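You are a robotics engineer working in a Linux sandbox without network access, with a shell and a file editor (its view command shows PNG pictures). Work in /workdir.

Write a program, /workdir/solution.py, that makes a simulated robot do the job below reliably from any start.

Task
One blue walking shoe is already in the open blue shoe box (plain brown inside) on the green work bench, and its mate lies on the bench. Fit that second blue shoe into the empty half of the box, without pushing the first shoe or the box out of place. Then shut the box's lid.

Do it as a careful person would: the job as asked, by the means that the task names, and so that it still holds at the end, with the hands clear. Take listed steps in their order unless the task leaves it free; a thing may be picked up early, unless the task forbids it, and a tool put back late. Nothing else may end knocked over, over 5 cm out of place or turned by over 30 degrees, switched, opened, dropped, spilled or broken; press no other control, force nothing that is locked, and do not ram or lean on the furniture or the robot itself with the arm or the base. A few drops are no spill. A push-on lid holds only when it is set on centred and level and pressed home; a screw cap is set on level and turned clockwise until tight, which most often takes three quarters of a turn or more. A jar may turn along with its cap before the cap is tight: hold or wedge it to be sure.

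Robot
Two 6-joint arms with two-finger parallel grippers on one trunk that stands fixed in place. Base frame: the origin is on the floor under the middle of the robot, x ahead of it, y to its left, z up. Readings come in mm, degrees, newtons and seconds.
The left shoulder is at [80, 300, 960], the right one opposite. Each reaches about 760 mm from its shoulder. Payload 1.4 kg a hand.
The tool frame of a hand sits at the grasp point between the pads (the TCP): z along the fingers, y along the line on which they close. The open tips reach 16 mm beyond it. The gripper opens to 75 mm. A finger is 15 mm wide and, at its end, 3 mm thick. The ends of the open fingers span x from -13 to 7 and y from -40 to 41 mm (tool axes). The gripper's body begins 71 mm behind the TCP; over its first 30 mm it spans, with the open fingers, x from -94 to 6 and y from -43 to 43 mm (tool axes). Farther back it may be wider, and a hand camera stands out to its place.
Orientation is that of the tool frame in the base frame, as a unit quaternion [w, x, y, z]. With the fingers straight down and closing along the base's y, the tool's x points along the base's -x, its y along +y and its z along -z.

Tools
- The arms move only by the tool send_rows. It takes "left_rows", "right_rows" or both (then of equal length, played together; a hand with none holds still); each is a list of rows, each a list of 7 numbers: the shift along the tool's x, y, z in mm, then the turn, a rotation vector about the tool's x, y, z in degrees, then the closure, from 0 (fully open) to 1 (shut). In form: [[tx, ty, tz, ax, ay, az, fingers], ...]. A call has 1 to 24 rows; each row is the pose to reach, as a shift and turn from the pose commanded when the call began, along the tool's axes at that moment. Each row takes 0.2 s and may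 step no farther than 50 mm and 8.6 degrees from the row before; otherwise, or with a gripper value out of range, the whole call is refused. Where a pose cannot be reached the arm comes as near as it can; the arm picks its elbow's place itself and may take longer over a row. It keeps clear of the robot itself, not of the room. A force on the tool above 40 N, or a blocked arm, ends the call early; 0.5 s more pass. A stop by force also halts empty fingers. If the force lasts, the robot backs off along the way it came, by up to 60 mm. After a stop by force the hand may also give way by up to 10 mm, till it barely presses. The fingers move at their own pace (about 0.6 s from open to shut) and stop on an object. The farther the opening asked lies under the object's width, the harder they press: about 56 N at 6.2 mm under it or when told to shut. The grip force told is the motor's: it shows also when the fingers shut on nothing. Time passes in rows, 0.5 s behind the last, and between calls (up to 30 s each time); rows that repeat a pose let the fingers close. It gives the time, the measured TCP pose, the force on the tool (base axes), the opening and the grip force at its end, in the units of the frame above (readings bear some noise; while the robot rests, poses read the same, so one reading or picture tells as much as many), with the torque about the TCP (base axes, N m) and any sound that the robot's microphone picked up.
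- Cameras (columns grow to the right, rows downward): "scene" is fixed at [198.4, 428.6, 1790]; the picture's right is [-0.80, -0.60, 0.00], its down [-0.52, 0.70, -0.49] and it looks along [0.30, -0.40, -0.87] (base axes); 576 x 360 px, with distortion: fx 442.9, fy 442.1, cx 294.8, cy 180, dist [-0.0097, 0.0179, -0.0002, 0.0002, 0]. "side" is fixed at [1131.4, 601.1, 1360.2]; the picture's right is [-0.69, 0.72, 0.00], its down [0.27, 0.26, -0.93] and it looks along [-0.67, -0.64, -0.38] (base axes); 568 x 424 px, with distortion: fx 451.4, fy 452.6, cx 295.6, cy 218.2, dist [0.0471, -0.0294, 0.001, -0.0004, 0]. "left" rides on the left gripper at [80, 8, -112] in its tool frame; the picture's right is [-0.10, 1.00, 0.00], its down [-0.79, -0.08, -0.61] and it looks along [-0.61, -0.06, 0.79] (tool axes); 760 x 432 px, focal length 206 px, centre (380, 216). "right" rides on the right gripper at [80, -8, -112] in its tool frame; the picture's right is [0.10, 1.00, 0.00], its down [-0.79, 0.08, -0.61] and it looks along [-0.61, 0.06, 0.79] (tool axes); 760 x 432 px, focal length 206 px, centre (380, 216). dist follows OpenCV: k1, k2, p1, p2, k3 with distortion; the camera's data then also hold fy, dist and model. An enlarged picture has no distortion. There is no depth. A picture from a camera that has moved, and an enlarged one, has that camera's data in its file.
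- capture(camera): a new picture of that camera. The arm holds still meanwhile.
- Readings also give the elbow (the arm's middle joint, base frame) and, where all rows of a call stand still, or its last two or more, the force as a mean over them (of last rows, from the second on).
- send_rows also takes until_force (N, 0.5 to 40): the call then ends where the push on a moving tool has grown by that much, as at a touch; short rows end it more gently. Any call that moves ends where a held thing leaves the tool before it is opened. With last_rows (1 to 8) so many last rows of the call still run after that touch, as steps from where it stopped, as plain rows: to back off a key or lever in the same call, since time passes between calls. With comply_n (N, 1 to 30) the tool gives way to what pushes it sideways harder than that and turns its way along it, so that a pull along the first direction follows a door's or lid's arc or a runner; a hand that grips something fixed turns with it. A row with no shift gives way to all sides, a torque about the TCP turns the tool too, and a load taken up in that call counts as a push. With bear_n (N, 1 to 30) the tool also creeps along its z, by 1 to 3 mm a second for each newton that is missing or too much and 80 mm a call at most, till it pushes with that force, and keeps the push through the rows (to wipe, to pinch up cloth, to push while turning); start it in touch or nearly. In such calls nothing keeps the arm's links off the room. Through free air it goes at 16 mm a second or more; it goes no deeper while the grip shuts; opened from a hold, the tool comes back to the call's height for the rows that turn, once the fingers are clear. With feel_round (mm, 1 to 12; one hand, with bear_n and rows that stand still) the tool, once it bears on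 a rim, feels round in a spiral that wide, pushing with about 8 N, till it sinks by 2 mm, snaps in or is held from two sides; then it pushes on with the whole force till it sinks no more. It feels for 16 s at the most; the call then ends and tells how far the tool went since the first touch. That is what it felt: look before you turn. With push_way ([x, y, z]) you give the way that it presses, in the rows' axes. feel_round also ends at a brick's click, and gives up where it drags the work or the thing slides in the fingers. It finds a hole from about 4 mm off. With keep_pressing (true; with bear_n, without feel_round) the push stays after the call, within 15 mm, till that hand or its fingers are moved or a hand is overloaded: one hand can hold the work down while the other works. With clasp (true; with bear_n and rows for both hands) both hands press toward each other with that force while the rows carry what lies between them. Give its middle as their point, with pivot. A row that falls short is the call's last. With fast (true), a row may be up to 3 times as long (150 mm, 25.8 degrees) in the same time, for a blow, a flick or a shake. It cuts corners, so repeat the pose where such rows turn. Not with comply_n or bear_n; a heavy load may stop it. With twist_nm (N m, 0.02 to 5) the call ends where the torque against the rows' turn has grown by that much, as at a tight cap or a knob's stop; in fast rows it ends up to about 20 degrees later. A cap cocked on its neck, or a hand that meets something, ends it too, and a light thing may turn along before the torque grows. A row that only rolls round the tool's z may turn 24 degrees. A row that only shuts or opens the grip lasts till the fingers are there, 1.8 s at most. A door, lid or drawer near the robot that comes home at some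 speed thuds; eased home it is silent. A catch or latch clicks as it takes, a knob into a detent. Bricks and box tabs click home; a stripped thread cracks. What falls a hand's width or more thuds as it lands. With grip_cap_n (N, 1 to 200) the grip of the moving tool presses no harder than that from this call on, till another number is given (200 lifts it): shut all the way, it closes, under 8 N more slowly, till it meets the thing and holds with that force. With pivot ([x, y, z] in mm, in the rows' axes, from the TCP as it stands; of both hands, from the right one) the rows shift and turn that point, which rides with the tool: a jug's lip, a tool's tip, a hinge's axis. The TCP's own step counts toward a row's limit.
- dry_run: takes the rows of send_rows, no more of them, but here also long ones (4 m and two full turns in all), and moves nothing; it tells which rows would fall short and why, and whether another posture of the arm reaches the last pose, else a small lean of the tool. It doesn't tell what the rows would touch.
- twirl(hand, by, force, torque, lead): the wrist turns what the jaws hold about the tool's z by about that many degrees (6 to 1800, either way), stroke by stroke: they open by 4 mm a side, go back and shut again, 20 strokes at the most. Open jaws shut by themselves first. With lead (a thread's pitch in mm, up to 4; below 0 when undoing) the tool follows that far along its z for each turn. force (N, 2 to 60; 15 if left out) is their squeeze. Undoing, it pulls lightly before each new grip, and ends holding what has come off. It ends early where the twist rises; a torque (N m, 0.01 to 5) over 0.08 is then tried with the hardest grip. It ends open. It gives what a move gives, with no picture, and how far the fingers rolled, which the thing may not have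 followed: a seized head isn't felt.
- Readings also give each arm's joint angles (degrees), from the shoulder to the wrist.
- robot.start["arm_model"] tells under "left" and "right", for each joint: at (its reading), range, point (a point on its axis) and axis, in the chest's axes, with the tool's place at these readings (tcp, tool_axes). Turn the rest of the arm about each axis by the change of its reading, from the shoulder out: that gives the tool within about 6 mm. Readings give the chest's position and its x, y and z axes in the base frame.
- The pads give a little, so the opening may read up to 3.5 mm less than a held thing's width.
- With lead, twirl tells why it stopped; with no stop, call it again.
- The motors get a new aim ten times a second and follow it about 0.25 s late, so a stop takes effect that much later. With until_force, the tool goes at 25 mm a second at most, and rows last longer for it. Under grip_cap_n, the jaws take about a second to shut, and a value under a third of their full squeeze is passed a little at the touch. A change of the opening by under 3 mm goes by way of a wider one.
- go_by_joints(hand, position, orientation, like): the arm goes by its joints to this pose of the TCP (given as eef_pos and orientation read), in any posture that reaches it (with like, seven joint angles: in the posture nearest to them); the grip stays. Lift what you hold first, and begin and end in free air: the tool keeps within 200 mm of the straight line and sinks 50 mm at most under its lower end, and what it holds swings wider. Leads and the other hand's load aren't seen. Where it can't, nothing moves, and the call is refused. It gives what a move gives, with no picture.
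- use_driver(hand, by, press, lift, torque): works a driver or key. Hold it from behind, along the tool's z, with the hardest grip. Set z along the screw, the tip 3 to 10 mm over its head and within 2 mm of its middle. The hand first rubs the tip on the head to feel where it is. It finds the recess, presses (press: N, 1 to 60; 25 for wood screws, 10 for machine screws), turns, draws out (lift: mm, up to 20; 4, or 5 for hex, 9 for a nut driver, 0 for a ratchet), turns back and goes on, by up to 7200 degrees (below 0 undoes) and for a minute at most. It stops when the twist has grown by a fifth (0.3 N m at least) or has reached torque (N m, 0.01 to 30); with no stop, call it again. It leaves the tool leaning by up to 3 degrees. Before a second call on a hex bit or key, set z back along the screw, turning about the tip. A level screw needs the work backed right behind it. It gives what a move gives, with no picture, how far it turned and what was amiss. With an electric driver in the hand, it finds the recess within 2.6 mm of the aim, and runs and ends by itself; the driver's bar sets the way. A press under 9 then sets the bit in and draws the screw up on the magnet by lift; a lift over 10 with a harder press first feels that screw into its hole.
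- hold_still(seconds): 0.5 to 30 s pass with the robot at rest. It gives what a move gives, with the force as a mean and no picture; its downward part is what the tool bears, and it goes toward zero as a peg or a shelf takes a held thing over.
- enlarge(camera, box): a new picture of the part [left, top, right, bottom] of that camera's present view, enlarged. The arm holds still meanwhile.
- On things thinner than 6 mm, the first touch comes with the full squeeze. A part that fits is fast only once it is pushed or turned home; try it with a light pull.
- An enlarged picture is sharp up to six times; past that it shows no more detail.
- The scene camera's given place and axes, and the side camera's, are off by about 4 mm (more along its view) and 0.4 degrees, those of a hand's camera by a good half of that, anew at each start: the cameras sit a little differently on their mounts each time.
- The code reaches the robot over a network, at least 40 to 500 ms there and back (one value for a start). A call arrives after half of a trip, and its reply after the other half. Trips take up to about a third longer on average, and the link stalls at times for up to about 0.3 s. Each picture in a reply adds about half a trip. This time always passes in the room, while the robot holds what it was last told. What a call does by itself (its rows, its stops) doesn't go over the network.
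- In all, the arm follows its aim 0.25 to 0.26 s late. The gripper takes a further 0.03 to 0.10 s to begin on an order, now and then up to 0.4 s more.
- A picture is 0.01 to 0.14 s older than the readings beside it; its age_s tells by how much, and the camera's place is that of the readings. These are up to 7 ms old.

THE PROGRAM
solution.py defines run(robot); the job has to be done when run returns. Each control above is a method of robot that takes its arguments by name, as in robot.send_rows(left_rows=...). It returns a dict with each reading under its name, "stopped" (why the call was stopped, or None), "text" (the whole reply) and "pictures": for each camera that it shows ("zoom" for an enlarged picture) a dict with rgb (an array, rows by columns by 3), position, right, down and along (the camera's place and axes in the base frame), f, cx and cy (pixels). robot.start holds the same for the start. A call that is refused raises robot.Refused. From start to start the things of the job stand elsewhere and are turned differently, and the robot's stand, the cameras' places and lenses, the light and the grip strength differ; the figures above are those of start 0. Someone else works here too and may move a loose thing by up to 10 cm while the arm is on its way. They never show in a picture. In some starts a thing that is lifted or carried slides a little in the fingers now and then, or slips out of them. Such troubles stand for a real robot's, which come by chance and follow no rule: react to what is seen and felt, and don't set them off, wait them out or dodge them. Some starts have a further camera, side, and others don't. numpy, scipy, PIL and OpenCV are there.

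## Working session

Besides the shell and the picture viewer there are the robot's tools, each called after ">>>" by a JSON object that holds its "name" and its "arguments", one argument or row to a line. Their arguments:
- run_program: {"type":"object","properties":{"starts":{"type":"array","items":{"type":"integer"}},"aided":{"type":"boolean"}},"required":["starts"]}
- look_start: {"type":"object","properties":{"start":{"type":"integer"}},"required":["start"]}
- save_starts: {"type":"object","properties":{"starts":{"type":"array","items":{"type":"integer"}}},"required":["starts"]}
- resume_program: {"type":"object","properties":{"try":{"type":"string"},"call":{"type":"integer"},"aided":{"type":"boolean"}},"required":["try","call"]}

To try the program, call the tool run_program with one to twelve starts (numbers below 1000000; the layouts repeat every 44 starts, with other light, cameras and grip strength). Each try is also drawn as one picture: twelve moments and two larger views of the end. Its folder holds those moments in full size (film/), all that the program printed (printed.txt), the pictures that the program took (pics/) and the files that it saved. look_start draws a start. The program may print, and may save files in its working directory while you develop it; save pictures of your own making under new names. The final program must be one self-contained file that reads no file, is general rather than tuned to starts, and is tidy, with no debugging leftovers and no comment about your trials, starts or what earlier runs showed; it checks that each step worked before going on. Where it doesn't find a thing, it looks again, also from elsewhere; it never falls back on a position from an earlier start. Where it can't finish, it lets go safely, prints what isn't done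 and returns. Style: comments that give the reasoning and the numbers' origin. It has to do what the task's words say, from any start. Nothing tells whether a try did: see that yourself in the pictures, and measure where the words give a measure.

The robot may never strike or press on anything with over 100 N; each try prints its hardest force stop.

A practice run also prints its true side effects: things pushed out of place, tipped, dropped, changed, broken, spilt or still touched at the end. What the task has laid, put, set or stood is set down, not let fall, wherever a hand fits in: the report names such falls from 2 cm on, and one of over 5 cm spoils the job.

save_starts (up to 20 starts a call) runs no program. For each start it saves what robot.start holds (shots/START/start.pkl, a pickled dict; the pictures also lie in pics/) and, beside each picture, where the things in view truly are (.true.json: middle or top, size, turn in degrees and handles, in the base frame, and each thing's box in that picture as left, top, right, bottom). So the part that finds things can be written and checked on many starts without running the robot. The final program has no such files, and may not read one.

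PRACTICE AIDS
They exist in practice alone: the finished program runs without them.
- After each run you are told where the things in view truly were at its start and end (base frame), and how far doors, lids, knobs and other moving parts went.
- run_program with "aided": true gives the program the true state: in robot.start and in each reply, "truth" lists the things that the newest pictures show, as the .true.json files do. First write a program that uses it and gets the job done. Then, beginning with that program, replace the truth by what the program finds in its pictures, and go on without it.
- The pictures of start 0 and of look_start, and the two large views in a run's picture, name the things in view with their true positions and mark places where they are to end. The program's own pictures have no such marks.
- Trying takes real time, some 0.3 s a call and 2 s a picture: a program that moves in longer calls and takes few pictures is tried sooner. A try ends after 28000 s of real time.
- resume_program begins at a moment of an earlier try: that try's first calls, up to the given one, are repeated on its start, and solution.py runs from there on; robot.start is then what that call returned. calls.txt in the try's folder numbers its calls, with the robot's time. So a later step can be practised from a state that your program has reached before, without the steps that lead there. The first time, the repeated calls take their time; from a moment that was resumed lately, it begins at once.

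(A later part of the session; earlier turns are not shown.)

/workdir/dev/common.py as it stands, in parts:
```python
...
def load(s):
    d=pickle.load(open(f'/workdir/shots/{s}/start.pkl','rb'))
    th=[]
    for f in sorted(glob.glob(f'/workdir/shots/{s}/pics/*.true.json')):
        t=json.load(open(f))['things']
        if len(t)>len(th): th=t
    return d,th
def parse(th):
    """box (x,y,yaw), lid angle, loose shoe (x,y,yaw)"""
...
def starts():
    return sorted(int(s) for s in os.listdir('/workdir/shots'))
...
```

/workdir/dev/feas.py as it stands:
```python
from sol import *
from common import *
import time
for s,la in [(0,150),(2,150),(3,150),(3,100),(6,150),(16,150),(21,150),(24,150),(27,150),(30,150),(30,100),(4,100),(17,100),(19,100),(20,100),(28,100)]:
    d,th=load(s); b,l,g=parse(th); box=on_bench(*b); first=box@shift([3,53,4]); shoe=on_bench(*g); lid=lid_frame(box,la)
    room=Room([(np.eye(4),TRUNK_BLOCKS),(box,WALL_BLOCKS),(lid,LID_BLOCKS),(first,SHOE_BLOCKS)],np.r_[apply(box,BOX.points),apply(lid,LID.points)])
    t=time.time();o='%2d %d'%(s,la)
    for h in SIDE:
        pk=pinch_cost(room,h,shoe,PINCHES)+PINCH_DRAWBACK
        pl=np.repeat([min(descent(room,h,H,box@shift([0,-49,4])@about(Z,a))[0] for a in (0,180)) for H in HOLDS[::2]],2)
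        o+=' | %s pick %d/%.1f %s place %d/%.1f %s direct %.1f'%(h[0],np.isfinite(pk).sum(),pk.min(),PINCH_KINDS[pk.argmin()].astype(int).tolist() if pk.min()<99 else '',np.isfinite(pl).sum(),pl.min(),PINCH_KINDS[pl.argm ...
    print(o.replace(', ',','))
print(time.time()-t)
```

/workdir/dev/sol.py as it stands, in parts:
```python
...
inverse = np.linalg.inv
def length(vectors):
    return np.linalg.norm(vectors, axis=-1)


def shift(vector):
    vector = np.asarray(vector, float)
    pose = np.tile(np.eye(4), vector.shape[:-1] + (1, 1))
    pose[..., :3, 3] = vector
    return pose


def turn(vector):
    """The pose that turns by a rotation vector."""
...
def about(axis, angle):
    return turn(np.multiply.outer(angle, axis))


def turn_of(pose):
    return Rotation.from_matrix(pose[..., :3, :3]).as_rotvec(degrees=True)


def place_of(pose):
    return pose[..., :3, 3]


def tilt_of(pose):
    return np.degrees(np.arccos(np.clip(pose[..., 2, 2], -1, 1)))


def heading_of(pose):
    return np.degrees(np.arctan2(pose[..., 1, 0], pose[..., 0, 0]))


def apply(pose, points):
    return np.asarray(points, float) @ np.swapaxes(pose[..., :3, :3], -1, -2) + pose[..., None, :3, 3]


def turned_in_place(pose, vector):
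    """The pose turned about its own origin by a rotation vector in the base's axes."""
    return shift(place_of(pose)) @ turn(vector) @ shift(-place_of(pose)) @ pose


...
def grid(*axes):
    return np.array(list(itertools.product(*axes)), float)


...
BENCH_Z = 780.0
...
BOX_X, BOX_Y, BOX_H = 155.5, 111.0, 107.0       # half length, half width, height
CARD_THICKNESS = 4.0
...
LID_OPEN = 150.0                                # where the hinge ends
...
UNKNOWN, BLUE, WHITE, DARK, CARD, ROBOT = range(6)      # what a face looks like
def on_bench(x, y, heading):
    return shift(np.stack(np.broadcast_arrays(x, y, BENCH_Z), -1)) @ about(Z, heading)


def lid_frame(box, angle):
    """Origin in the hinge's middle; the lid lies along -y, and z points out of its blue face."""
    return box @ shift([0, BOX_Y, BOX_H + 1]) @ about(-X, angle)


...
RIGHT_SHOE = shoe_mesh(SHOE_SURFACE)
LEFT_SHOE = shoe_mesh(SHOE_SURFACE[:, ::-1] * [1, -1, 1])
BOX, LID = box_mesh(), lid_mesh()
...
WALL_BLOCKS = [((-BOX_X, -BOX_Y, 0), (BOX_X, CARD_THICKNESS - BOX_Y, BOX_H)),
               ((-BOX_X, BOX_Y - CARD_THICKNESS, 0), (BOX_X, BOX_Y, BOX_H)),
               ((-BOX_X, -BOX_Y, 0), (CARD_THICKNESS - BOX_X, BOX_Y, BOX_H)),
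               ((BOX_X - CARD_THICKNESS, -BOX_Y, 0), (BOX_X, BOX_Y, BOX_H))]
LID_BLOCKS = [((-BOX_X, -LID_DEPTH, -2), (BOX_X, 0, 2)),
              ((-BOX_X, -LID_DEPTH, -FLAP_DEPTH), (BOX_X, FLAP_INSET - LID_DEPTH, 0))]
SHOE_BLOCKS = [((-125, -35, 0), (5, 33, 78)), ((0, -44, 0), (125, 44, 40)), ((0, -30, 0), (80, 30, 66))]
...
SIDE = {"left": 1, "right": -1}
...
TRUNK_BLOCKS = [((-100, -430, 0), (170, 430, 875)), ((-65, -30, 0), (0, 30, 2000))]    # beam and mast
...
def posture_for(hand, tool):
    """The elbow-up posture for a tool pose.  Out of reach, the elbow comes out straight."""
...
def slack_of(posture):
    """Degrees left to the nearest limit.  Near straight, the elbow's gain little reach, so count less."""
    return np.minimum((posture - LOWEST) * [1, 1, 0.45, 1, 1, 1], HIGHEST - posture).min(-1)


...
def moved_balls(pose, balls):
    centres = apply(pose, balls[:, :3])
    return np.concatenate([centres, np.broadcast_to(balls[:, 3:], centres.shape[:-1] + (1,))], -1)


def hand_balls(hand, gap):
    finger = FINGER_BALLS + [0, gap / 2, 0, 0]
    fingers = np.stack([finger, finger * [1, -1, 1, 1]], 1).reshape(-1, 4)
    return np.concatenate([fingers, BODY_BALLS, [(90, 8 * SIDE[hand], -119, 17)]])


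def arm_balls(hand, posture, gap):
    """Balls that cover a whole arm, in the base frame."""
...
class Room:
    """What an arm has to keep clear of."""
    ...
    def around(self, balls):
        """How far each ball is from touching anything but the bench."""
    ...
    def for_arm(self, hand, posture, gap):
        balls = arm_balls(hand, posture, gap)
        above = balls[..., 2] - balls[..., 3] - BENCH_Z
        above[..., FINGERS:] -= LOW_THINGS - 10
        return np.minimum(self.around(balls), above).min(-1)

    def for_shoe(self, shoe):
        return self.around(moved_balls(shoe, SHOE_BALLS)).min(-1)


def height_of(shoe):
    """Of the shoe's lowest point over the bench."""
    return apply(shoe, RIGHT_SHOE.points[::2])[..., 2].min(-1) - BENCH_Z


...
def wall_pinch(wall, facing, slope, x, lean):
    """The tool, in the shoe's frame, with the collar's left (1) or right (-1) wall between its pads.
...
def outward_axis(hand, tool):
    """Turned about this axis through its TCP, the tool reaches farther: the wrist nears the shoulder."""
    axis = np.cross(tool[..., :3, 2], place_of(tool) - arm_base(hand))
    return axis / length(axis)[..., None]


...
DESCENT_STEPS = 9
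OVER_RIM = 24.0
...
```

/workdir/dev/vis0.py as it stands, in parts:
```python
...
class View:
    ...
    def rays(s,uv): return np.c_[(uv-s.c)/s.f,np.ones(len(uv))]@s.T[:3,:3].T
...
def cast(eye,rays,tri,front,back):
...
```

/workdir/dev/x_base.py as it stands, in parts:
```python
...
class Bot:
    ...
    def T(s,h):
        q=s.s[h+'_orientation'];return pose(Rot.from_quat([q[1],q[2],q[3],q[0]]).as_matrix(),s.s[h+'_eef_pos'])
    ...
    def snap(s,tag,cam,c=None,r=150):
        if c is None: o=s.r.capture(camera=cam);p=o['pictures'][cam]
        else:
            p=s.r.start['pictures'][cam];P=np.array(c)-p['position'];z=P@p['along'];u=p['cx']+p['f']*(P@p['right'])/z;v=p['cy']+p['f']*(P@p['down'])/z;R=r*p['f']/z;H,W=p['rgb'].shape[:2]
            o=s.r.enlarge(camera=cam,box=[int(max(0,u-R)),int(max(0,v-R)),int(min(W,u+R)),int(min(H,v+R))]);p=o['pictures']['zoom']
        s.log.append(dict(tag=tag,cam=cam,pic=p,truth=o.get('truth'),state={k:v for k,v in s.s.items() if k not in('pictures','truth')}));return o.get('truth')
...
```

```bash
cd /workdir/dev; cat > dbg.py <<'EOF'
from sol import *
from common import *
np.set_printoptions(suppress=True,precision=0,linewidth=200)
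d,th=load(3); b,l,g=parse(th); box=on_bench(*b); first=box@shift([3,53,4]); lid=lid_frame(box,150)
room=Room([(np.eye(4),TRUNK_BLOCKS),(box,WALL_BLOCKS),(lid,LID_BLOCKS),(first,SHOE_BLOCKS)],np.r_[apply(box,BOX.points),apply(lid,LID.points)])
hand='right';goal=box@shift([0,-49,4])
for kind in ((1,0,45,-72,7),(1,0,52,-72,7),(-1,0,52,-72,7)):
  hold=inverse(wall_pinch(*kind))
  level = goal @ inverse(hold);outward = outward_axis(hand, level);sideways = goal[:3, 0] * np.sign(goal[:3, 0] @ outward);print(kind,outward*100)
  for roll,hl in ((18,16),(9,26)):
    part = np.linspace(1, 0, DESCENT_STEPS)[:, None]
    tools = shift((-10+0*part) * goal[:3, 0]) @ level
    tools = turned_in_place(tools, roll * sideways + (part * hl) * outward)
    heights = CARD_THICKNESS + part * (BOX_H + OVER_RIM - CARD_THICKNESS)
    tools = shift((heights - height_of(tools @ hold)[..., None]) * Z) @ tools
    q=posture_for(hand,tools);print(slack_of(q),room.for_shoe(tools@hold),room.for_arm(hand,q,24),room.around(arm_balls(hand,q,24)).argmin(-1))
EOF
python3 dbg.py
```

```text
(1, 0, 45, -72, 7) [ 30. -70. -64.]
[14. 14. 13. 13. 12. 11. 10.  8.  6.] [33. 26. 18. 10. -4. -5. -2.  1.  4.] [85. 74. 60. 46. 35. 25. 16.  7. -1.] [54  2  2  2  2  6 18 18 24]
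[18. 16. 15. 13. 11.  9.  5. -1. -6.] [22. 25. 17.  9. -6. -7. -2.  3.  8.] [75. 70. 65. 50. 37. 27. 19. 11.  1.] [54 54  2  2  2  6 12 18 24]
(1, 0, 52, -72, 7) [ 24. -63. -74.]
[18. 18. 18. 17. 17. 16. 15. 14. 12.] [29. 25. 16.  9. -6. -6. -3.  0.  4.] [75. 68. 61. 47. 35. 23. 12.  5. -1.] [54 54  2  2  2 41 41 24 24]
[21. 20. 19. 18. 16. 14. 12.  9.  5.] [16. 20. 16.  7. -9. -9. -4.  2.  8.] [65. 61. 58. 51. 38. 27. 16.  8.  4.] [54 54 54  2  2  6 41 43 24]
(-1, 0, 52, -72, 7) [ 24. -68. -69.]
[14. 13. 13. 13. 12. 12. 11. 10.  8.] [21. 25. 19.  6. -7. -9. -6. -3.  1.] [83. 73. 59. 46. 30. 15.  9.  9.  7.] [ 3  2  2  2  3  3  3 41 41]
[16. 15. 14. 13. 12. 10.  7.  4. -2.] [  7.  13.  18.   5.  -8. -10.  -5.   1.   7.] [79. 72. 59. 43. 25. 11.  9.  8.  3.] [54 54  2  3  3  3  3 19 25]
```

```bash
cd /workdir/dev; sed -i 's/axis = np.cross(tool\[..., :3, 2\], place_of(tool) - arm_base(hand))/axis = np.cross(place_of(tool) - arm_base(hand), Z)/; s/Turned about this axis through/Turned about this level axis through/' src/e_plan.py; cat src/[a-c]*.py src/e_plan.py > sol.py; OMP_NUM_THREADS=1 python3 feas.py | head -11 | sed 's/pick [0-9]*\/[^ ]* [^ ]* place/place/g'
cat > colors.py <<'EOF'
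from sol import *
from common import *
import vis0
from vis0 import View,cast
import matplotlib
EOF
python3 -c "import matplotlib" ; cat > colors.py <<'EOF'
from sol import *
from common import *
from vis0 import View,cast
np.set_printoptions(suppress=True,precision=2,linewidth=200)
acc={}
for s in starts():
    d,th=load(s); b,l,g=parse(th); box=on_bench(*b); 
    things=[(BOX,box,0),(LID,lid_frame(box,l),10),(LEFT_SHOE,box@shift([3,53,4]),20),(RIGHT_SHOE,on_bench(*g),30)]
    tri=np.concatenate([apply(T,m.points)[m.faces] for m,T,k in things]);fr=np.concatenate([m.front+k for m,T,k in things]);bk=np.concatenate([m.back+k for m,T,k in things])
    for c in ('scene','side'):
        v=View(d['pictures'][c]);H,W=v.rgb.shape[:2];uv=grid(np.arange(4,W-4,7),np.arange(4,H-4,7));r=v.rays(uv);D,L=cast(v.T[:3,3],r,tri,fr,bk)
        P=v.T[:3,3]+r*(780-v.T[2,3])/r[:,2:]; L[(L==0)&(length(P[:,:2]-g[:2]-[60,0])<110)]=99
        C=v.img[uv[:,1].astype(int),uv[:,0].astype(int)];lg=np.log(C+10);F=np.c_[lg[:,2]-lg[:,0],lg[:,1]-lg[:,0],C.mean(1)]
        for k in np.unique(L):
            if (L==k).sum()>8: acc.setdefault(k,[]).append(np.median(F[L==k],0))
names={0:'bg',1:'boxblue',2:'band',4:'card in',11:'lidblue',14:'lid card',21:'1st blue',23:'1st dark',31:'shoe blue',32:'sole',33:'dark',99:'bench'}
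for k in names:
    if k in acc: print(names[k].ljust(10),len(acc[k]),*np.percentile(acc[k],[2,15,50,85,98],axis=0).T)
EOF
python3 colors.py
```

```text
 0 150 | l place 44/0.4 [-1,0,52,-72] direct inf | r place 0/inf  direct inf
 2 150 | l place 48/0.4 [1,180,43,-38] direct inf | r place 26/0.5 [-1,0,52,-72] direct inf
 3 150 | l place 0/inf  direct inf | r place 10/3.5 [1,0,52,-72] direct 4.4
 3 100 | l place 0/inf  direct inf | r place 10/3.5 [1,0,52,-72] direct 4.4
 6 150 | l place 72/1.3 [-1,0,35,-72] direct inf | r place 0/inf  direct inf
16 150 | l place 34/0.1 [1,0,35,-72] direct inf | r place 28/0.5 [1,0,45,-72] direct 2.8
21 150 | l place 24/0.3 [1,0,35,-72] direct inf | r place 10/2.1 [1,0,52,-72] direct 2.7
24 150 | l place 44/0.1 [1,0,35,-72] direct inf | r place 28/0.5 [1,0,45,-72] direct 1.8
27 150 | l place 40/0.4 [-1,0,52,-72] direct inf | r place 24/0.6 [-1,0,52,-72] direct 1.3
30 150 | l place 20/1.1 [-1,0,52,-72] direct inf | r place 0/inf  direct inf
30 100 | l place 20/1.1 [-1,0,52,-72] direct inf | r place 0/inf  direct inf
bg         64 [-0.23 -0.18 -0.12 -0.07  0.01] [-0.08 -0.05 -0.02 -0.    0.04] [ 72.85  86.78 123.1  154.56 189.34]
boxblue    57 [-0.21 -0.06  0.12  0.35  0.43] [-0.06 -0.01  0.1   0.22  0.25] [ 32.38  42.83  60.68 113.87 196.88]
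band       34 [-0.31 -0.26 -0.17 -0.11  0.02] [-0.1  -0.06 -0.04  0.    0.04] [ 44.19  57.48  75.43 119.6  166.22]
card in    64 [-0.51 -0.45 -0.38 -0.31 -0.18] [-0.2  -0.17 -0.13 -0.1  -0.05] [ 47.51  54.68  76.42  95.23 115.13]
lidblue    1 [-0.05 -0.05 -0.05 -0.05 -0.05] [0.03 0.03 0.03 0.03 0.03] [55.32 55.32 55.32 55.32 55.32]
lid card   64 [-0.51 -0.43 -0.37 -0.28 -0.18] [-0.2  -0.16 -0.12 -0.08 -0.05] [ 81.29  99.46 121.04 148.71 171.71]
1st blue   59 [-0.08  0.12  0.28  0.4   0.45] [-0.03  0.08  0.18  0.25  0.29] [ 51.63  58.38  78.36  96.19 131.7 ]
1st dark   28 [-0.17 -0.09 -0.01  0.09  0.17] [-0.07 -0.03  0.03  0.08  0.1 ] [11.24 16.2  21.4  29.87 66.39]
shoe blue  64 [0.11 0.24 0.34 0.45 0.53] [0.09 0.14 0.22 0.29 0.34] [ 43.7   58.53  76.67 105.7  137.29]
sole       30 [-0.25 -0.21 -0.12 -0.05  0.01] [-0.08 -0.05 -0.    0.03  0.04] [ 29.29  46.05  71.45  96.24 131.91]
dark       35 [-0.14 -0.07  0.05  0.23  0.36] [-0.03  0.02  0.05  0.16  0.23] [ 6.39  8.31 16.21 30.89 37.19]
bench      60 [-0.33 -0.21 -0.14 -0.07  0.  ] [-0.03  0.01  0.05  0.08  0.12] [32.32 39.41 53.73 69.82 75.97]Traceback (most recent call last):
  File "<string>", line 1, in <module>
    import matplotlib
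ModuleNotFoundError: No module named 'matplotlib'
```

```bash
cd /workdir/dev; cat > src/d_vision.py <<'EOF'
# ---------------------------------------------------------------------------------------------
# Pictures, and the outlines that things ought to have in them
# ---------------------------------------------------------------------------------------------

def soft_step(value):
    return 0.5 + 0.5 * np.tanh(value)


def hues_of(rgb):
    """Logarithms of blue over red, green over red and brightness: shade changes only the last."""
    logs = np.log(cv2.GaussianBlur(rgb.astype(np.float32), (0, 0), 0.8) + 10)
    return np.dstack([logs[..., 2] - logs[..., 0], logs[..., 1] - logs[..., 0], logs.mean(2)])


def colour_cast(picture):
    """A camera's tint, from the floor, walls and robot that fill the lighter half of a whole picture."""
    hues = hues_of(picture["rgb"])[::4, ::4].reshape(-1, 3)
    light = hues[hues[:, 2] > np.median(hues[:, 2])]
    return np.clip(np.percentile(light, 65, axis=0), [-0.22, -0.08, 0], [0.08, 0.06, 0])


class View:
    """One picture, free of distortion, with maps of how blue and how card-like its pixels are."""

    def __init__(self, camera, picture, cast, carrier):
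        self.camera, self.focal = camera, picture["f"]
        self.centre = np.array([picture["cx"], picture["cy"]]) - 0.5
        pose = shift(picture["position"])
        pose[:3, :3] = Rotation.from_matrix(np.c_[picture["right"], picture["down"], picture["along"]]).as_matrix()
        self.pose, self.mount = pose, inverse(carrier) @ pose
        rgb = np.ascontiguousarray(picture["rgb"])
        if picture.get("dist") is not None:
            lens, ideal = ([[self.focal, 0, self.centre[0]], [0, fy, self.centre[1]], [0, 0, 1]]
                           for fy in (picture["fy"], self.focal))
            rgb = cv2.undistort(rgb, np.array(lens), np.array(picture["dist"], float), None, np.array(ideal))
        self.size = np.array(rgb.shape[1::-1])
        blue_red, green_red, light = np.moveaxis(hues_of(rgb) - cast, -1, 0)
        # Against the cast, blue things lie near +0.45 in blue over red; card near -0.28, and near -0.11
        # in green over red, where the bench is over 0 and wood under -0.25.
        blue = soft_step((blue_red - 0.2) / 0.09)
        card = soft_step((-0.09 - blue_red) / 0.06) * soft_step((0.11 - np.abs(green_red + 0.12)) / 0.03)
        self.maps = np.dstack([blue, card, blue_red, 1.5 * green_red, 0.5 * light]).astype(np.float32)

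    @property
    def eye(self):
        return place_of(self.pose)

    def depth(self, points):
        return (points - self.eye) @ self.pose[:3, 2]

    def project(self, points):
        local = (points - self.eye) @ self.pose[:3, :3]
        return self.centre + self.focal * local[..., :2] / np.maximum(local[..., 2:], 1)

    def rays(self, pixels):
        return np.c_[(pixels - self.centre) / self.focal, np.ones(len(pixels))] @ self.pose[:3, :3].T

    def shows(self, pixels, border=6):
        return ((pixels > border) & (pixels < self.size - border)).all(-1)

    def sample(self, pixels):
        pixels = np.clip(pixels, -9, 9999).astype(np.float32)
        return np.dstack([cv2.remap(self.maps[..., part], pixels, None, cv2.INTER_LINEAR,
                                    borderMode=cv2.BORDER_REPLICATE) for part in (slice(0, 2), slice(2, 5))])


def first_hits(eye, rays, things):
    """The depth at which each ray first meets one of the (mesh, pose) pairs, and the look there."""
    depths, looks = np.full(len(rays), np.inf), np.full(len(rays), UNKNOWN)
    rays = rays.astype(np.float32)
    for mesh, pose in things:
        a, b, c = (apply(pose, mesh.points) - eye).astype(np.float32)[mesh.faces.T]
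        normal = np.cross(b - a, c - a)
        offset = (normal * a).sum(1)
        inside = np.ones((len(rays), len(a)), bool)
        for p, q in ((a, b), (b, c), (c, a)):
            inside &= rays @ (np.cross(p, q - p).T * np.sign(offset)) > 0
        ray, face = np.nonzero(inside)
        depth = offset[face] / (rays[ray] * normal[face]).sum(1)
        np.minimum.at(depths, ray, depth)
        nearest = depth <= depths[ray]
        looks[ray[nearest]] = np.where(offset < 0, mesh.front, mesh.back)[face[nearest]]
    return depths, looks


def ball_hits(eye, rays, balls):
    """The depth at which each ray first meets a ball, leaving out those of the camera's own mount."""
    balls = balls[length(balls[:, :3] - eye) > balls[:, 3] + 25]
    centres = balls[:, :3] - eye
    along = (rays / length(rays)[:, None]) @ centres.T
    reach = balls[:, 3] + 0.008 * length(centres)       # a fixed camera sees the arm a little off
    hit = (along > 0) & ((centres ** 2).sum(1) - along ** 2 < reach ** 2)
    return np.where(hit, along - balls[:, 3], np.inf).min(1, initial=np.inf) / length(rays)


def outline_of(view, mesh, pose, things, spacing, aside):
    """Points on the visible edges of a thing: their places, their normals in the picture, and the
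    looks that lie so many pixels to either side."""
    points = apply(pose, mesh.points)
    a, b, c = points[mesh.faces.T]
    looks = np.where((np.cross(b - a, c - a) * (a - view.eye)).sum(1) < 0, mesh.front, mesh.back)
    one, other = mesh.beside.T
    first, last = points[mesh.edges[(one == other) | (looks[one] != looks[other])].T]
    # Cut the edges into short pieces, then keep those that fall at even steps in the picture.
    pieces = np.ceil(length(last - first) / 3).astype(int)
    edge = np.repeat(np.arange(len(pieces)), pieces)
    step = ((last - first) / pieces[:, None])[edge]
    places = first[edge] + step * (np.arange(len(edge)) - (np.cumsum(pieces) - pieces)[edge] + 0.5)[:, None]
    pixels = view.project(places)
    tangents = view.project(places + step) - pixels
    spans = length(tangents) * (view.shows(pixels) & (view.depth(places) > 25))
    keep = np.diff(np.floor(np.cumsum(spans) / spacing), prepend=0) > 0
    places, pixels = places[keep], pixels[keep]
    normals = tangents[keep, ::-1] * [1, -1] / spans[keep, None]
    rays = view.rays(np.concatenate([pixels, pixels - aside * normals, pixels + aside * normals]))
    depths, sides = (part.reshape(3, -1) for part in first_hits(view.eye, rays, things))
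    keep = (depths[0] > view.depth(places) - 3) & ((sides[1] != sides[2]) | (sides[1] == CARD))
    return places[keep], normals[keep], sides[1:, keep].T


def edge_evidence(before, after, sides):
    """From 0 to 1: how well pairs of samples, a row for each edge point, show the expected edge."""
    change = after - before
    contrast = np.tanh((change[..., 2:] ** 2).sum(-1) / 0.15 ** 2)

    def toward(look):
        return ((sides[:, 1] == look).astype(np.float32) - (sides[:, 0] == look))[:, None]

    card = np.where(sides[:, :1] == CARD, before[..., 1], 1) * np.where(sides[:, 1:] == CARD, after[..., 1], 1)
    return np.select(
        [toward(BLUE) != 0, (sides == CARD).any(1)[:, None], toward(WHITE) != 0],
        [np.clip(1.4 * toward(BLUE) * change[..., 0], 0, 1), 0.9 * card * contrast,
         0.6 * contrast * (toward(WHITE) * change[..., 4] > 0) * (1 - np.abs(change[..., 0]))])


# ---------------------------------------------------------------------------------------------
# What is where
# ---------------------------------------------------------------------------------------------

MESHES = {"box": BOX, "lid": LID, "first": LEFT_SHOE, "shoe": RIGHT_SHOE}

# How far each part may be from where it is thought to be: three shifts and three turns, in its axes.
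SPREADS = {
    "scene": (4, 4, 4, 0.25, 0.25, 0.25), "side": (4, 4, 4, 0.25, 0.25, 0.25),
    "left": (4, 4, 4, 2.8, 2.8, 2.8), "right": (4, 4, 4, 2.8, 2.8, 2.8),
    "box": (8, 8, 0, 0, 0, 2.5), "lid": (0, 0, 0, 3, 0, 0), "first": (3, 3, 0, 0, 0, 1), "shoe": (8, 8, 0, 0, 0, 4)}
HELD_SPREAD = (4, 3, 4, 5, 5, 5)
TUMBLED_SPREAD = (8, 8, 8, 10, 6, 6)


def nudge(six):
    return shift(six[:3]) @ turn(six[3:])


class World:
    """The poses of things, hands and cameras, each in the frame of what carries it.

    A hand's or a fixed camera's own pose is its error against its reading.
    """

    def __init__(self):
        self.read = {}          # tool poses and fixed cameras' places as the robot tells them
        self.postures, self.gaps = {}, {}
        self.own = {name: np.eye(4) for name in ("scene", "side", "left", "right")}
        self.carrier = {"lid": "box", "first": "box"}
        self.random = np.random.default_rng(0)

    def pose(self, name):
        if name in self.carrier:
            return self.pose(self.carrier[name]) @ self.own[name]
        return self.read.get(name, np.eye(4)) @ self.own[name]

    def things(self, but=()):
        return {name: (mesh, self.pose(name)) for name, mesh in MESHES.items() if name in self.own and name not in but}

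    @property
    def lid_angle(self):
        return (np.degrees(np.arctan2(self.own["lid"][1, 2], self.own["lid"][1, 1])) + 90) % 360 - 90

    @lid_angle.setter
    def lid_angle(self, angle):
        self.own["lid"] = lid_frame(np.eye(4), angle)

    def arm(self, hand):
        return arm_balls(hand, self.postures[hand], self.gaps[hand])

    def robot(self):
        """Both arms' balls, with those of the hands where the hands truly are."""
        parts = []
        for hand in SIDE:
            balls = moved_balls(self.pose(hand), hand_balls(hand, self.gaps[hand]))
            parts += [balls, self.arm(hand)[len(balls):]]
        return np.concatenate(parts)

    def aim(self, views):
        for view in views:
            view.pose = self.pose(view.camera) @ view.mount

    def spread(self, name):
        if name == "shoe" and name in self.carrier:
            return HELD_SPREAD
        if name == "shoe" and tilt_of(self.own[name]) > 0.01:
            return TUMBLED_SPREAD
        return SPREADS[name]

    def edges(self, views):
        """For each view and thing: its visible edge points in its own frame, normals and sides."""
        self.aim(views)
        things, robot = self.things(), self.robot()
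        for view, (name, (mesh, pose)) in itertools.product(views, things.items()):
            places, normals, sides = outline_of(view, mesh, pose, things.values(), 7, 1.5)
            seen = ball_hits(view.eye, view.rays(view.project(places)), robot) > view.depth(places)
            if seen.any():
                yield view, name, apply(inverse(pose), places[seen]), normals[seen], sides[seen]

    def fit(self, views):
        """Moves things, hands and cameras till the outlines lie on the edges in all the pictures.

        Gives, for each camera and thing, the evidence at each point of the outline that is in view.
        """
        cameras = sorted({view.camera for view in views})
        names = cameras + list(self.things())
        spreads = np.array([self.spread(name) for name in names], float)
        free = spreads > 0
        owner = np.nonzero(free)[0]
        expected = {name: np.eye(4) if name in cameras else self.own[name] for name in names}

        def adopt(unknowns):
            """The unknowns count in spreads.  A held shoe turns about the pinch."""
            moves = np.zeros_like(spreads)
            moves[free] = unknowns * spreads[free]
            for name, move in zip(names, map(nudge, moves)):
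                self.own[name] = move @ expected[name] if self.carrier.get(name) in SIDE else expected[name] @ move
            self.aim(views)

        def across(unknowns):
            adopt(unknowns)
            return np.concatenate([(view.project(apply(self.pose(name), places)) * normals).sum(1)
                                   for view, name, places, normals, _ in edges])

        unknowns = np.zeros(len(owner))
        # Each round looks for the edges in a narrower band round the outlines.
        for reach, wide, narrow in ((60, 0.6, 0.25), (36, 0.35, 0.12), (16, 0.12, 0.03), (9, 0.03, 0.01)):
            adopt(unknowns)
            edges = list(self.edges(views))
            if not edges:
                return {}
            offsets = np.arange(-reach, reach + 1.0)
            evidence, blur = [], []
            for view, name, places, normals, sides in edges:
                places = apply(self.pose(name), places)
                steps = np.arange(-reach - 1.5, reach + 2)[:, None]
                strip = view.sample(view.project(places)[:, None] + steps * normals[:, None])
                evidence.append(edge_evidence(strip[:, :-3], strip[:, 3:], sides))
                blur.append(np.hypot(1.0, view.focal / view.depth(places)))     # a pixel, and 1 mm of shape
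            evidence, blur = np.concatenate(evidence), np.concatenate(blur)
            here = across(unknowns)
            slopes = np.stack([across(unknowns + 0.01 * one) - here for one in np.eye(len(owner))], 1) / 0.01
            change = np.zeros(len(owner))
            if reach > 30:
                for index, name in enumerate(names):
                    if name in SIDE:
                        change[owner == index] = self.best_guess(evidence, slopes[:, owner == index], wide / 0.6)
            for scale in np.geomspace(wide, narrow, 7):
                sigma = np.hypot(scale * length(slopes), blur)[:, None]
                nearby = evidence * np.exp(-0.5 * ((offsets - (slopes @ change)[:, None]) / sigma) ** 2)
                mass = nearby.sum(1) + 1e-9
                # Neighbouring points err alike, so each counts as a third of a measurement.
                weighted = slopes.T * (mass / (mass + 0.6) / sigma[:, 0] ** 2 / 3)
                change = np.linalg.solve(weighted @ slopes + np.eye(len(owner)),
                                         weighted @ (nearby @ offsets / mass) - unknowns)
            unknowns = unknowns + change
        adopt(unknowns)
        found = np.split(nearby.max(1), np.cumsum([len(edge[2]) for edge in edges])[:-1])
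        return {(view.camera, name): part for (view, name, *_), part in zip(edges, found)}

    def best_guess(self, evidence, slopes, scale):
        """A hand may be off so far that edges get mixed up, so many guesses at its error are tried."""
        moved = np.flatnonzero(length(slopes) > 0.5)
        table = gaussian_filter1d(maximum_filter1d(evidence[moved], 5, axis=1), 2.5, axis=1)
        table[:, [0, -1]] = table.mean(1, keepdims=True)
        best = np.zeros((1, slopes.shape[1]))
        for step in (1.0, 0.35, 0.15):
            guesses = self.random.choice(best, 1200) + scale * step * self.random.normal(size=(1200, best.shape[1]))
            columns = np.rint(slopes[moved] @ guesses.T + table.shape[1] // 2).clip(0, table.shape[1] - 1)
            score = np.take_along_axis(table, columns.astype(int), 1).sum(0) - (guesses ** 2).sum(1)
            best = guesses[np.argsort(-score)[:20]]
        return best[0]

    def hiding(self, view, but):
        """Coarse maps of a view: the depth of what is known to be there, and where that is blue."""
        columns, rows = np.meshgrid(*(np.arange(2, size, 4) for size in view.size))
        rays = view.rays(np.c_[columns.ravel(), rows.ravel()])
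        depths, looks = first_hits(view.eye, rays, self.things(but).values())
        depths = np.minimum(depths, ball_hits(view.eye, rays, self.robot()))
        blue = cv2.dilate((looks == BLUE).reshape(rows.shape).astype(np.uint8), np.ones((3, 3), np.uint8))
        return depths.reshape(rows.shape), blue > 0

    def sweep(self, view, parts, turns, places, but):
        """Scores of a group of (mesh, pose) parts, for each of these turns at each of these places."""
        hidden_from, taken = self.hiding(view, but)
        scores = np.zeros((len(turns), len(places)))
        # An outline changes little with the place, so one serves all places that lie in much the same direction.
        size = 0.3 * length(places.mean(0) - view.eye)
        cells = np.unique(np.floor(places / size), axis=0, return_inverse=True)[1].ravel()
        for cell, (index, turned) in itertools.product(np.unique(cells), enumerate(turns)):
            members = np.flatnonzero((cells == cell) & view.shows(view.project(places)) & (view.depth(places) > 80))
            if not len(members):
                continue
            middle = places[members].mean(0)
            mm = view.focal / view.depth(middle)
            things = [(mesh, shift(middle) @ turned @ pose) for mesh, pose in parts]
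            outlines = [outline_of(view, mesh, pose, things, 16 * mm, 8 * mm) for mesh, pose in things]
            points, normals, sides = map(np.concatenate, zip(*outlines))
            if not len(points):
                continue
            points = points[:, None] + places[members] - middle
            pixels = view.project(points)
            evidence = edge_evidence(*(view.sample(pixels + way * 8 * mm * normals[:, None]) for way in (-1, 1)), sides)
            column, row = np.moveaxis(np.clip(pixels // 4, 0, np.array(taken.shape[::-1]) - 1).astype(int), -1, 0)
            seen = view.shows(pixels) & (view.depth(points) < hidden_from[row, column] + 15) & ~taken[row, column]
            scores[index, members] = ((evidence - 0.15) * seen).sum(0)
        return scores

    def candidates(self, views, parts, turns, places, but, count):
        """The best few poses of a sweep through all views, no two of them alike."""
        self.aim(views)
        scores = sum(self.sweep(view, parts, turns, places, but) for view in views)
        for _ in range(count):
            index, place = np.unravel_index(np.argmax(scores), scores.shape)
            if scores[index, place] <= 0:
                return
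            yield shift(places[place]) @ turns[index]
            alike = length(turn_of(inverse(turns[index]) @ turns)) < 25
            scores[np.ix_(alike, length(places - places[place]) < 45)] = 0

    def best_fit(self, views, name, poses, judged):
        """Fits from each of these poses of one thing, and keeps the fit that explains most edges."""
        before, best = dict(self.own), (-np.inf, dict(self.own), {})
        for pose in list(poses):
            self.own = {**before, name: pose}
            found = self.fit(views)
            score = sum((part - 0.3).sum() for (_, thing), part in found.items() if thing in judged)
            if score > best[0]:
                best = score, self.own, found
        self.own = best[1]
        return best[2]

    def find_box(self, views):
        """Searches all the bench within the arms' reach for the box."""
        if "lid" not in self.own:
            self.lid_angle = LID_OPEN
        self.own.setdefault("first", shift([0, BOX_Y / 2 - 2, CARD_THICKNESS]))
        self.own.setdefault("box", shift(np.zeros(3)))
        places = grid(np.arange(280, 860, 16), np.arange(-560, 560, 16), [BENCH_Z])
        parts = [(BOX, np.eye(4)), (LID, self.own["lid"]), (LEFT_SHOE, self.own["first"])]
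        group = ("box", "lid", "first")
        poses = self.candidates(views, parts, about(Z, np.arange(0, 360, 6)), places, group, 4)
        return self.best_fit(views, "box", poses, group)

    def find_shoe(self, views):
        """Searches the bench for the loose shoe, standing on its sole."""
        places = grid(np.arange(220, 860, 10), np.arange(-700, 700, 10), [BENCH_Z])
        in_box = np.abs(apply(inverse(self.pose("box")), places))
        places = places[(in_box[:, 0] > BOX_X + 25) | (in_box[:, 1] > BOX_Y + 25)]
        poses = self.candidates(views, [(RIGHT_SHOE, np.eye(4))], about(Z, np.arange(0, 360, 10)), places, ("shoe",), 4)
        return self.best_fit(views, "shoe", poses, ("shoe",))


def agreement(found, things, cameras=None):
    """The mean evidence along the outlines of these things; nothing if too little of them is in view."""
    parts = [part for (camera, thing), part in found.items() if thing in things and camera in (cameras or (camera,))]
    return sum(part.sum() for part in parts) / max(sum(map(len, parts)), 20)


EOF
cat > build.sh <<'EOF'
cd /workdir/dev; cat src/[a-z]_*.py > sol.py
EOF
sh build.sh; cat > t_find.py <<'EOF'
from sol import *
from common import *
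import time,sys
np.set_printoptions(suppress=True,precision=1,linewidth=200)
def mkworld(d):
    w=World()
    for h in SIDE:
        j=d[h+'_joint angles'];g=SIDE[h];w.postures[h]=np.array([-g*j[0],j[1],j[3],j[4],g*(j[5]-90),-g*j[6]]);w.gaps[h]=d[h+'_finger_gap']
        q=d[h+'_orientation'];T=shift(d[h+'_eef_pos']);T[:3,:3]=Rotation.from_quat(q,scalar_first=True).as_matrix();w.read[h]=T
    return w
def err(T,g): return np.array([*(T[:2,3]-g[:2]),(heading_of(T)-g[2]+180)%360-180])
if __name__=='__main__':
  c=sys.argv[1]
  for s in (list(map(int,sys.argv[2:])) or starts()):
    d,th=load(s); b,l,g=parse(th); w=mkworld(d);p=d['pictures'][c]; w.read[c]=shift(p['position'])
    v=View(c,p,colour_cast(p),w.read[c]);t=time.time()
    f=w.find_box([v]);t1=time.time();f2=w.find_shoe([v])
    print(s,'box',err(w.pose('box'),b),'%.0f'%(w.lid_angle-l),'%.2f'%agreement(f,('box','lid')),'shoe',err(w.pose('shoe'),g) if 'shoe' in w.own else None,'%.2f'%agreement(f2,('shoe',)),flush=True)
  print(t1-t,time.time()-t1)
EOF
export OMP_NUM_THREADS=1 OPENBLAS_NUM_THREADS=1; (python3 t_find.py side > /tmp/side.txt &) ; time python3 t_find.py scene
```

```text
0 box [-0.5  0.7  0. ] -3 0.70 shoe [ 3.2 -4.9 -2.2] 0.72
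1 box [-0.5 -5.2  0.1] 2 0.74 shoe [ 8.7 -0.7 -1.2] 0.62
2 box [10.3  1.1 -0.8] -1 0.62 shoe [ 3.2  3.8 -0.1] 0.74
3 box [ 3.4 -0.6  0.2] -2 0.67 shoe [-1.5 -6.7 -0. ] 0.79
4 box [-4.9  1.8  0.9] 0 0.64 shoe [-5.  -3.9 -0. ] 0.73
5 box [ 4.9 -0.7  0.9] -1 0.63 shoe [4.3 2.4 2.4] 0.78
6 box [-2.7 12.5 -0.4] 0 0.64 shoe [-5.2  8.9  0.3] 0.86
7 box [-6.9 -4.4 -0.3] -1 0.66 shoe [-10.1  -1.    1. ] 0.78
8 box [ 7.  17.8 -0.2] 0 0.73 shoe [ 6.6 16.  -0.9] 0.82
9 box [ 0.  -7.1 -0.7] -1 0.62 shoe [-4.3 -8.4  0.7] 0.79
10 box [-3.1  5.9  0. ] 2 0.72 shoe [-4.2  8.4 -0.7] 0.79
11 box [-6.3 -6.  -0.6] -0 0.55 shoe [-11.5  -8.2   1.9] 0.72
12 box [-2.8 -9.7 -0.1] -1 0.58 shoe [-4.6 -9.1  1.2] 0.78
13 box [-2.3  1.   1. ] -1 0.57 shoe [-0.2 -1.2 -1.7] 0.74
14 box [ 1.  -4.   0.4] -2 0.70 shoe [ 4.3 -6.8  1.4] 0.78
15 box [11.3  3.5 -1.5] 1 0.73 shoe [12.8  5.7 -1.8] 0.80
16 box [-14.7  -7.6  -0.8] -2 0.73 shoe [-15.3  -6.    1.6] 0.65
17 box [-2.   2.4 -0.3] 2 0.71 shoe [-6.4  4.2  2.6] 0.85
18 box [-1.  -6.7  0.4] -0 0.68 shoe [-4.6 -8.3  0.4] 0.75
19 box [-1.2 12.1 -0.6] 0 0.86 shoe [-4.  10.8 -0. ] 0.87
20 box [-10.9  -2.6   0.2] -0 0.64 shoe [-10.8  -9.4   1.1] 0.78
21 box [ 0.8 -8.6  0.1] -0 0.66 shoe [-1.9 -7.4  0.6] 0.74
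22 box [ 6.3  6.6 -1.1] 1 0.66 shoe [ 1.4 10.   0.2] 0.82
23 box [-6.2  9.5  0.4] 1 0.69 shoe [-9.9  2.  -1.2] 0.75
24 box [-1.1 -5.1 -0.3] -0 0.69 shoe [-2.  -5.5 -1.9] 0.73
25 box [-3.9 -2.6  0.5] 3 0.63 shoe [-7.3  2.3 -0.3] 0.76
26 box [-3.7  7.9 -0.4] -2 0.64 shoe [-2.7 11.  -1. ] 0.83
27 box [10.9  8.3 -0.5] 1 0.76 shoe [ 6.5  1.7 -0.4] 0.79
28 box [ 4.1 -0.5 -0.2] -1 0.79 shoe [ 8.7 -3.5  1. ] 0.80
29 box [-6.5  6.2 -1.4] 1 0.63 shoe [-6.8  3.  -0.6] 0.79
30 box [ 5.3  9.2 -0.2] -1 0.60 shoe [-4.9  6.6  0.7] 0.85
31 box [ 8.  -0.1  1. ] -1 0.62 shoe [11.6 -2.9  0.3] 0.83
13.063069820404053 6.798179388046265
real	9m31.156s
user	9m21.715s
sys	0m2.040s
```

```bash
cd /workdir; ls; ls dev dev/src runs; cat /tmp/side.txt
```

```text
dev
pics
runs
shots
solution.py
start0
dev:
build.sh
colors.py
common.py
dbg.py
feas.py
fillrings.py
fitshoe.py
geo.py
shoe.pkl
sol.py
src
t_find.py
vis0.py
x1.py
x2.py
x_base.py

dev/src:
a_geometry.py
b_shapes.py
c_arm.py
d_vision.py
e_plan.py

runs:
003_start24
003_start3
003_start7
004_start7
005_start7
0 box [ 1.1 -0.2 -0.3] 2 0.73 shoe [ -3.9 -10.1  -0.3] 0.59
1 box [-1.3 -6.7 -0.3] -0 0.68 shoe [ -6.4 -21.7   3.4] 0.66
2 box [-9.3  2.   0.1] -1 0.56 shoe [ 5.8  0.8 -0.1] 0.78
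3 box [2.2 1.3 0.1] 2 0.52 shoe [-3.8  7.2 -0.6] 0.70
4 box [ 7.6 10.5  0.5] 0 0.45 shoe [10.9  6.9  0.6] 0.78
5 box [ 0.3  1.7 -0.6] -1 0.62 shoe [-3.8  3.9  0.8] 0.79
6 box [ 3.6  2.2 -0.6] 1 0.56 shoe [-4.5  0.4 -0.1] 0.70
7 box [ 0.1  7.9 -0.3] 1 0.79 shoe [-2.4  7.6 -1. ] 0.73
8 box [-1.  -5.7 -0.9] -1 0.62 shoe [ -5.4 -10.1  -2.3] 0.66
9 box [ 6.3 10.7 -0.9] 1 0.62 shoe [ 5.7 10.1  0.3] 0.75
10 box [ 3.8 -1.6 -0.2] -0 0.52 shoe [-18.4 -17.4   3.5] 0.55
11 box [-6.1  2.9  0.2] 1 0.76 shoe [-9.7  3.3  1.2] 0.84
12 box [-5.4  3.4  0.1] 1 0.62 shoe [-4.2  3.9  1.4] 0.80
13 box [-3.2  6.   0.7] -0 0.71 shoe [ -3.3 -10.2 159.1] 0.39
14 box [ 2.7  0.9 -0.3] 2 0.72 shoe [0.7 3.9 0.2] 0.78
15 box [-6.2  9.1 -0.4] 1 0.69 shoe [-8.6 10.6 -0.6] 0.76
16 box [ 9.5 -7.2 -0.3] -0 0.83 shoe [  9.  -19.   -6.4] 0.71
17 box [-2.  10.9  0.4] 2 0.61 shoe [-2.5  8.5  0.9] 0.81
18 box [2.3 2.5 0.4] 2 0.67 shoe [-1.1  3.9  1. ] 0.80
19 box [ 4.4  4.3 -1. ] -5 0.57 shoe [2.3 3.7 0.5] 0.77
20 box [-0.1  1.1 -0.3] -1 0.78 shoe [-2.9  1.1  1.8] 0.93
21 box [-1.   5.5 -0.1] 2 0.85 shoe [-1.4  7.2 -0.3] 0.78
22 box [-3.  -3.3  0. ] -0 0.80 shoe [-11.1 -15.2   0.5] 0.61
23 box [6.1 5.5 0.6] -1 0.58 shoe [11.6  6.3 -0.2] 0.75
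24 box [-0.7  0.6 -0.3] 1 0.65 shoe [-3.6  1.9 -0.6] 0.74
25 box [1.6 2.9 0.2] -1 0.72 shoe [-1.1 -4.  -0.5] 0.71
26 box [-0.3 10.2  0.3] -1 0.62 shoe [-3.3 12.5  0.6] 0.73
27 box [-1.6 -3.8 -0.3] -1 0.78 shoe [-4.  -8.9 -2.6] 0.75
28 box [ 2.1  0.3 -0.9] 6 0.52 shoe [1.6 2.  0.4] 0.79
29 box [-2.6 -0.9 -1. ] 1 0.65 shoe [  5.7 -38.  -27.8] 0.71
30 box [-6.  -6.  -0.2] 0 0.67 shoe [  4.5 -25.1  -9.2] 0.64
31 box [ 0.6 -9.4 -0.2] -0 0.74 shoe [ -6.6 -18.1   4.9] 0.68
10.671257734298706 5.688886404037476
```

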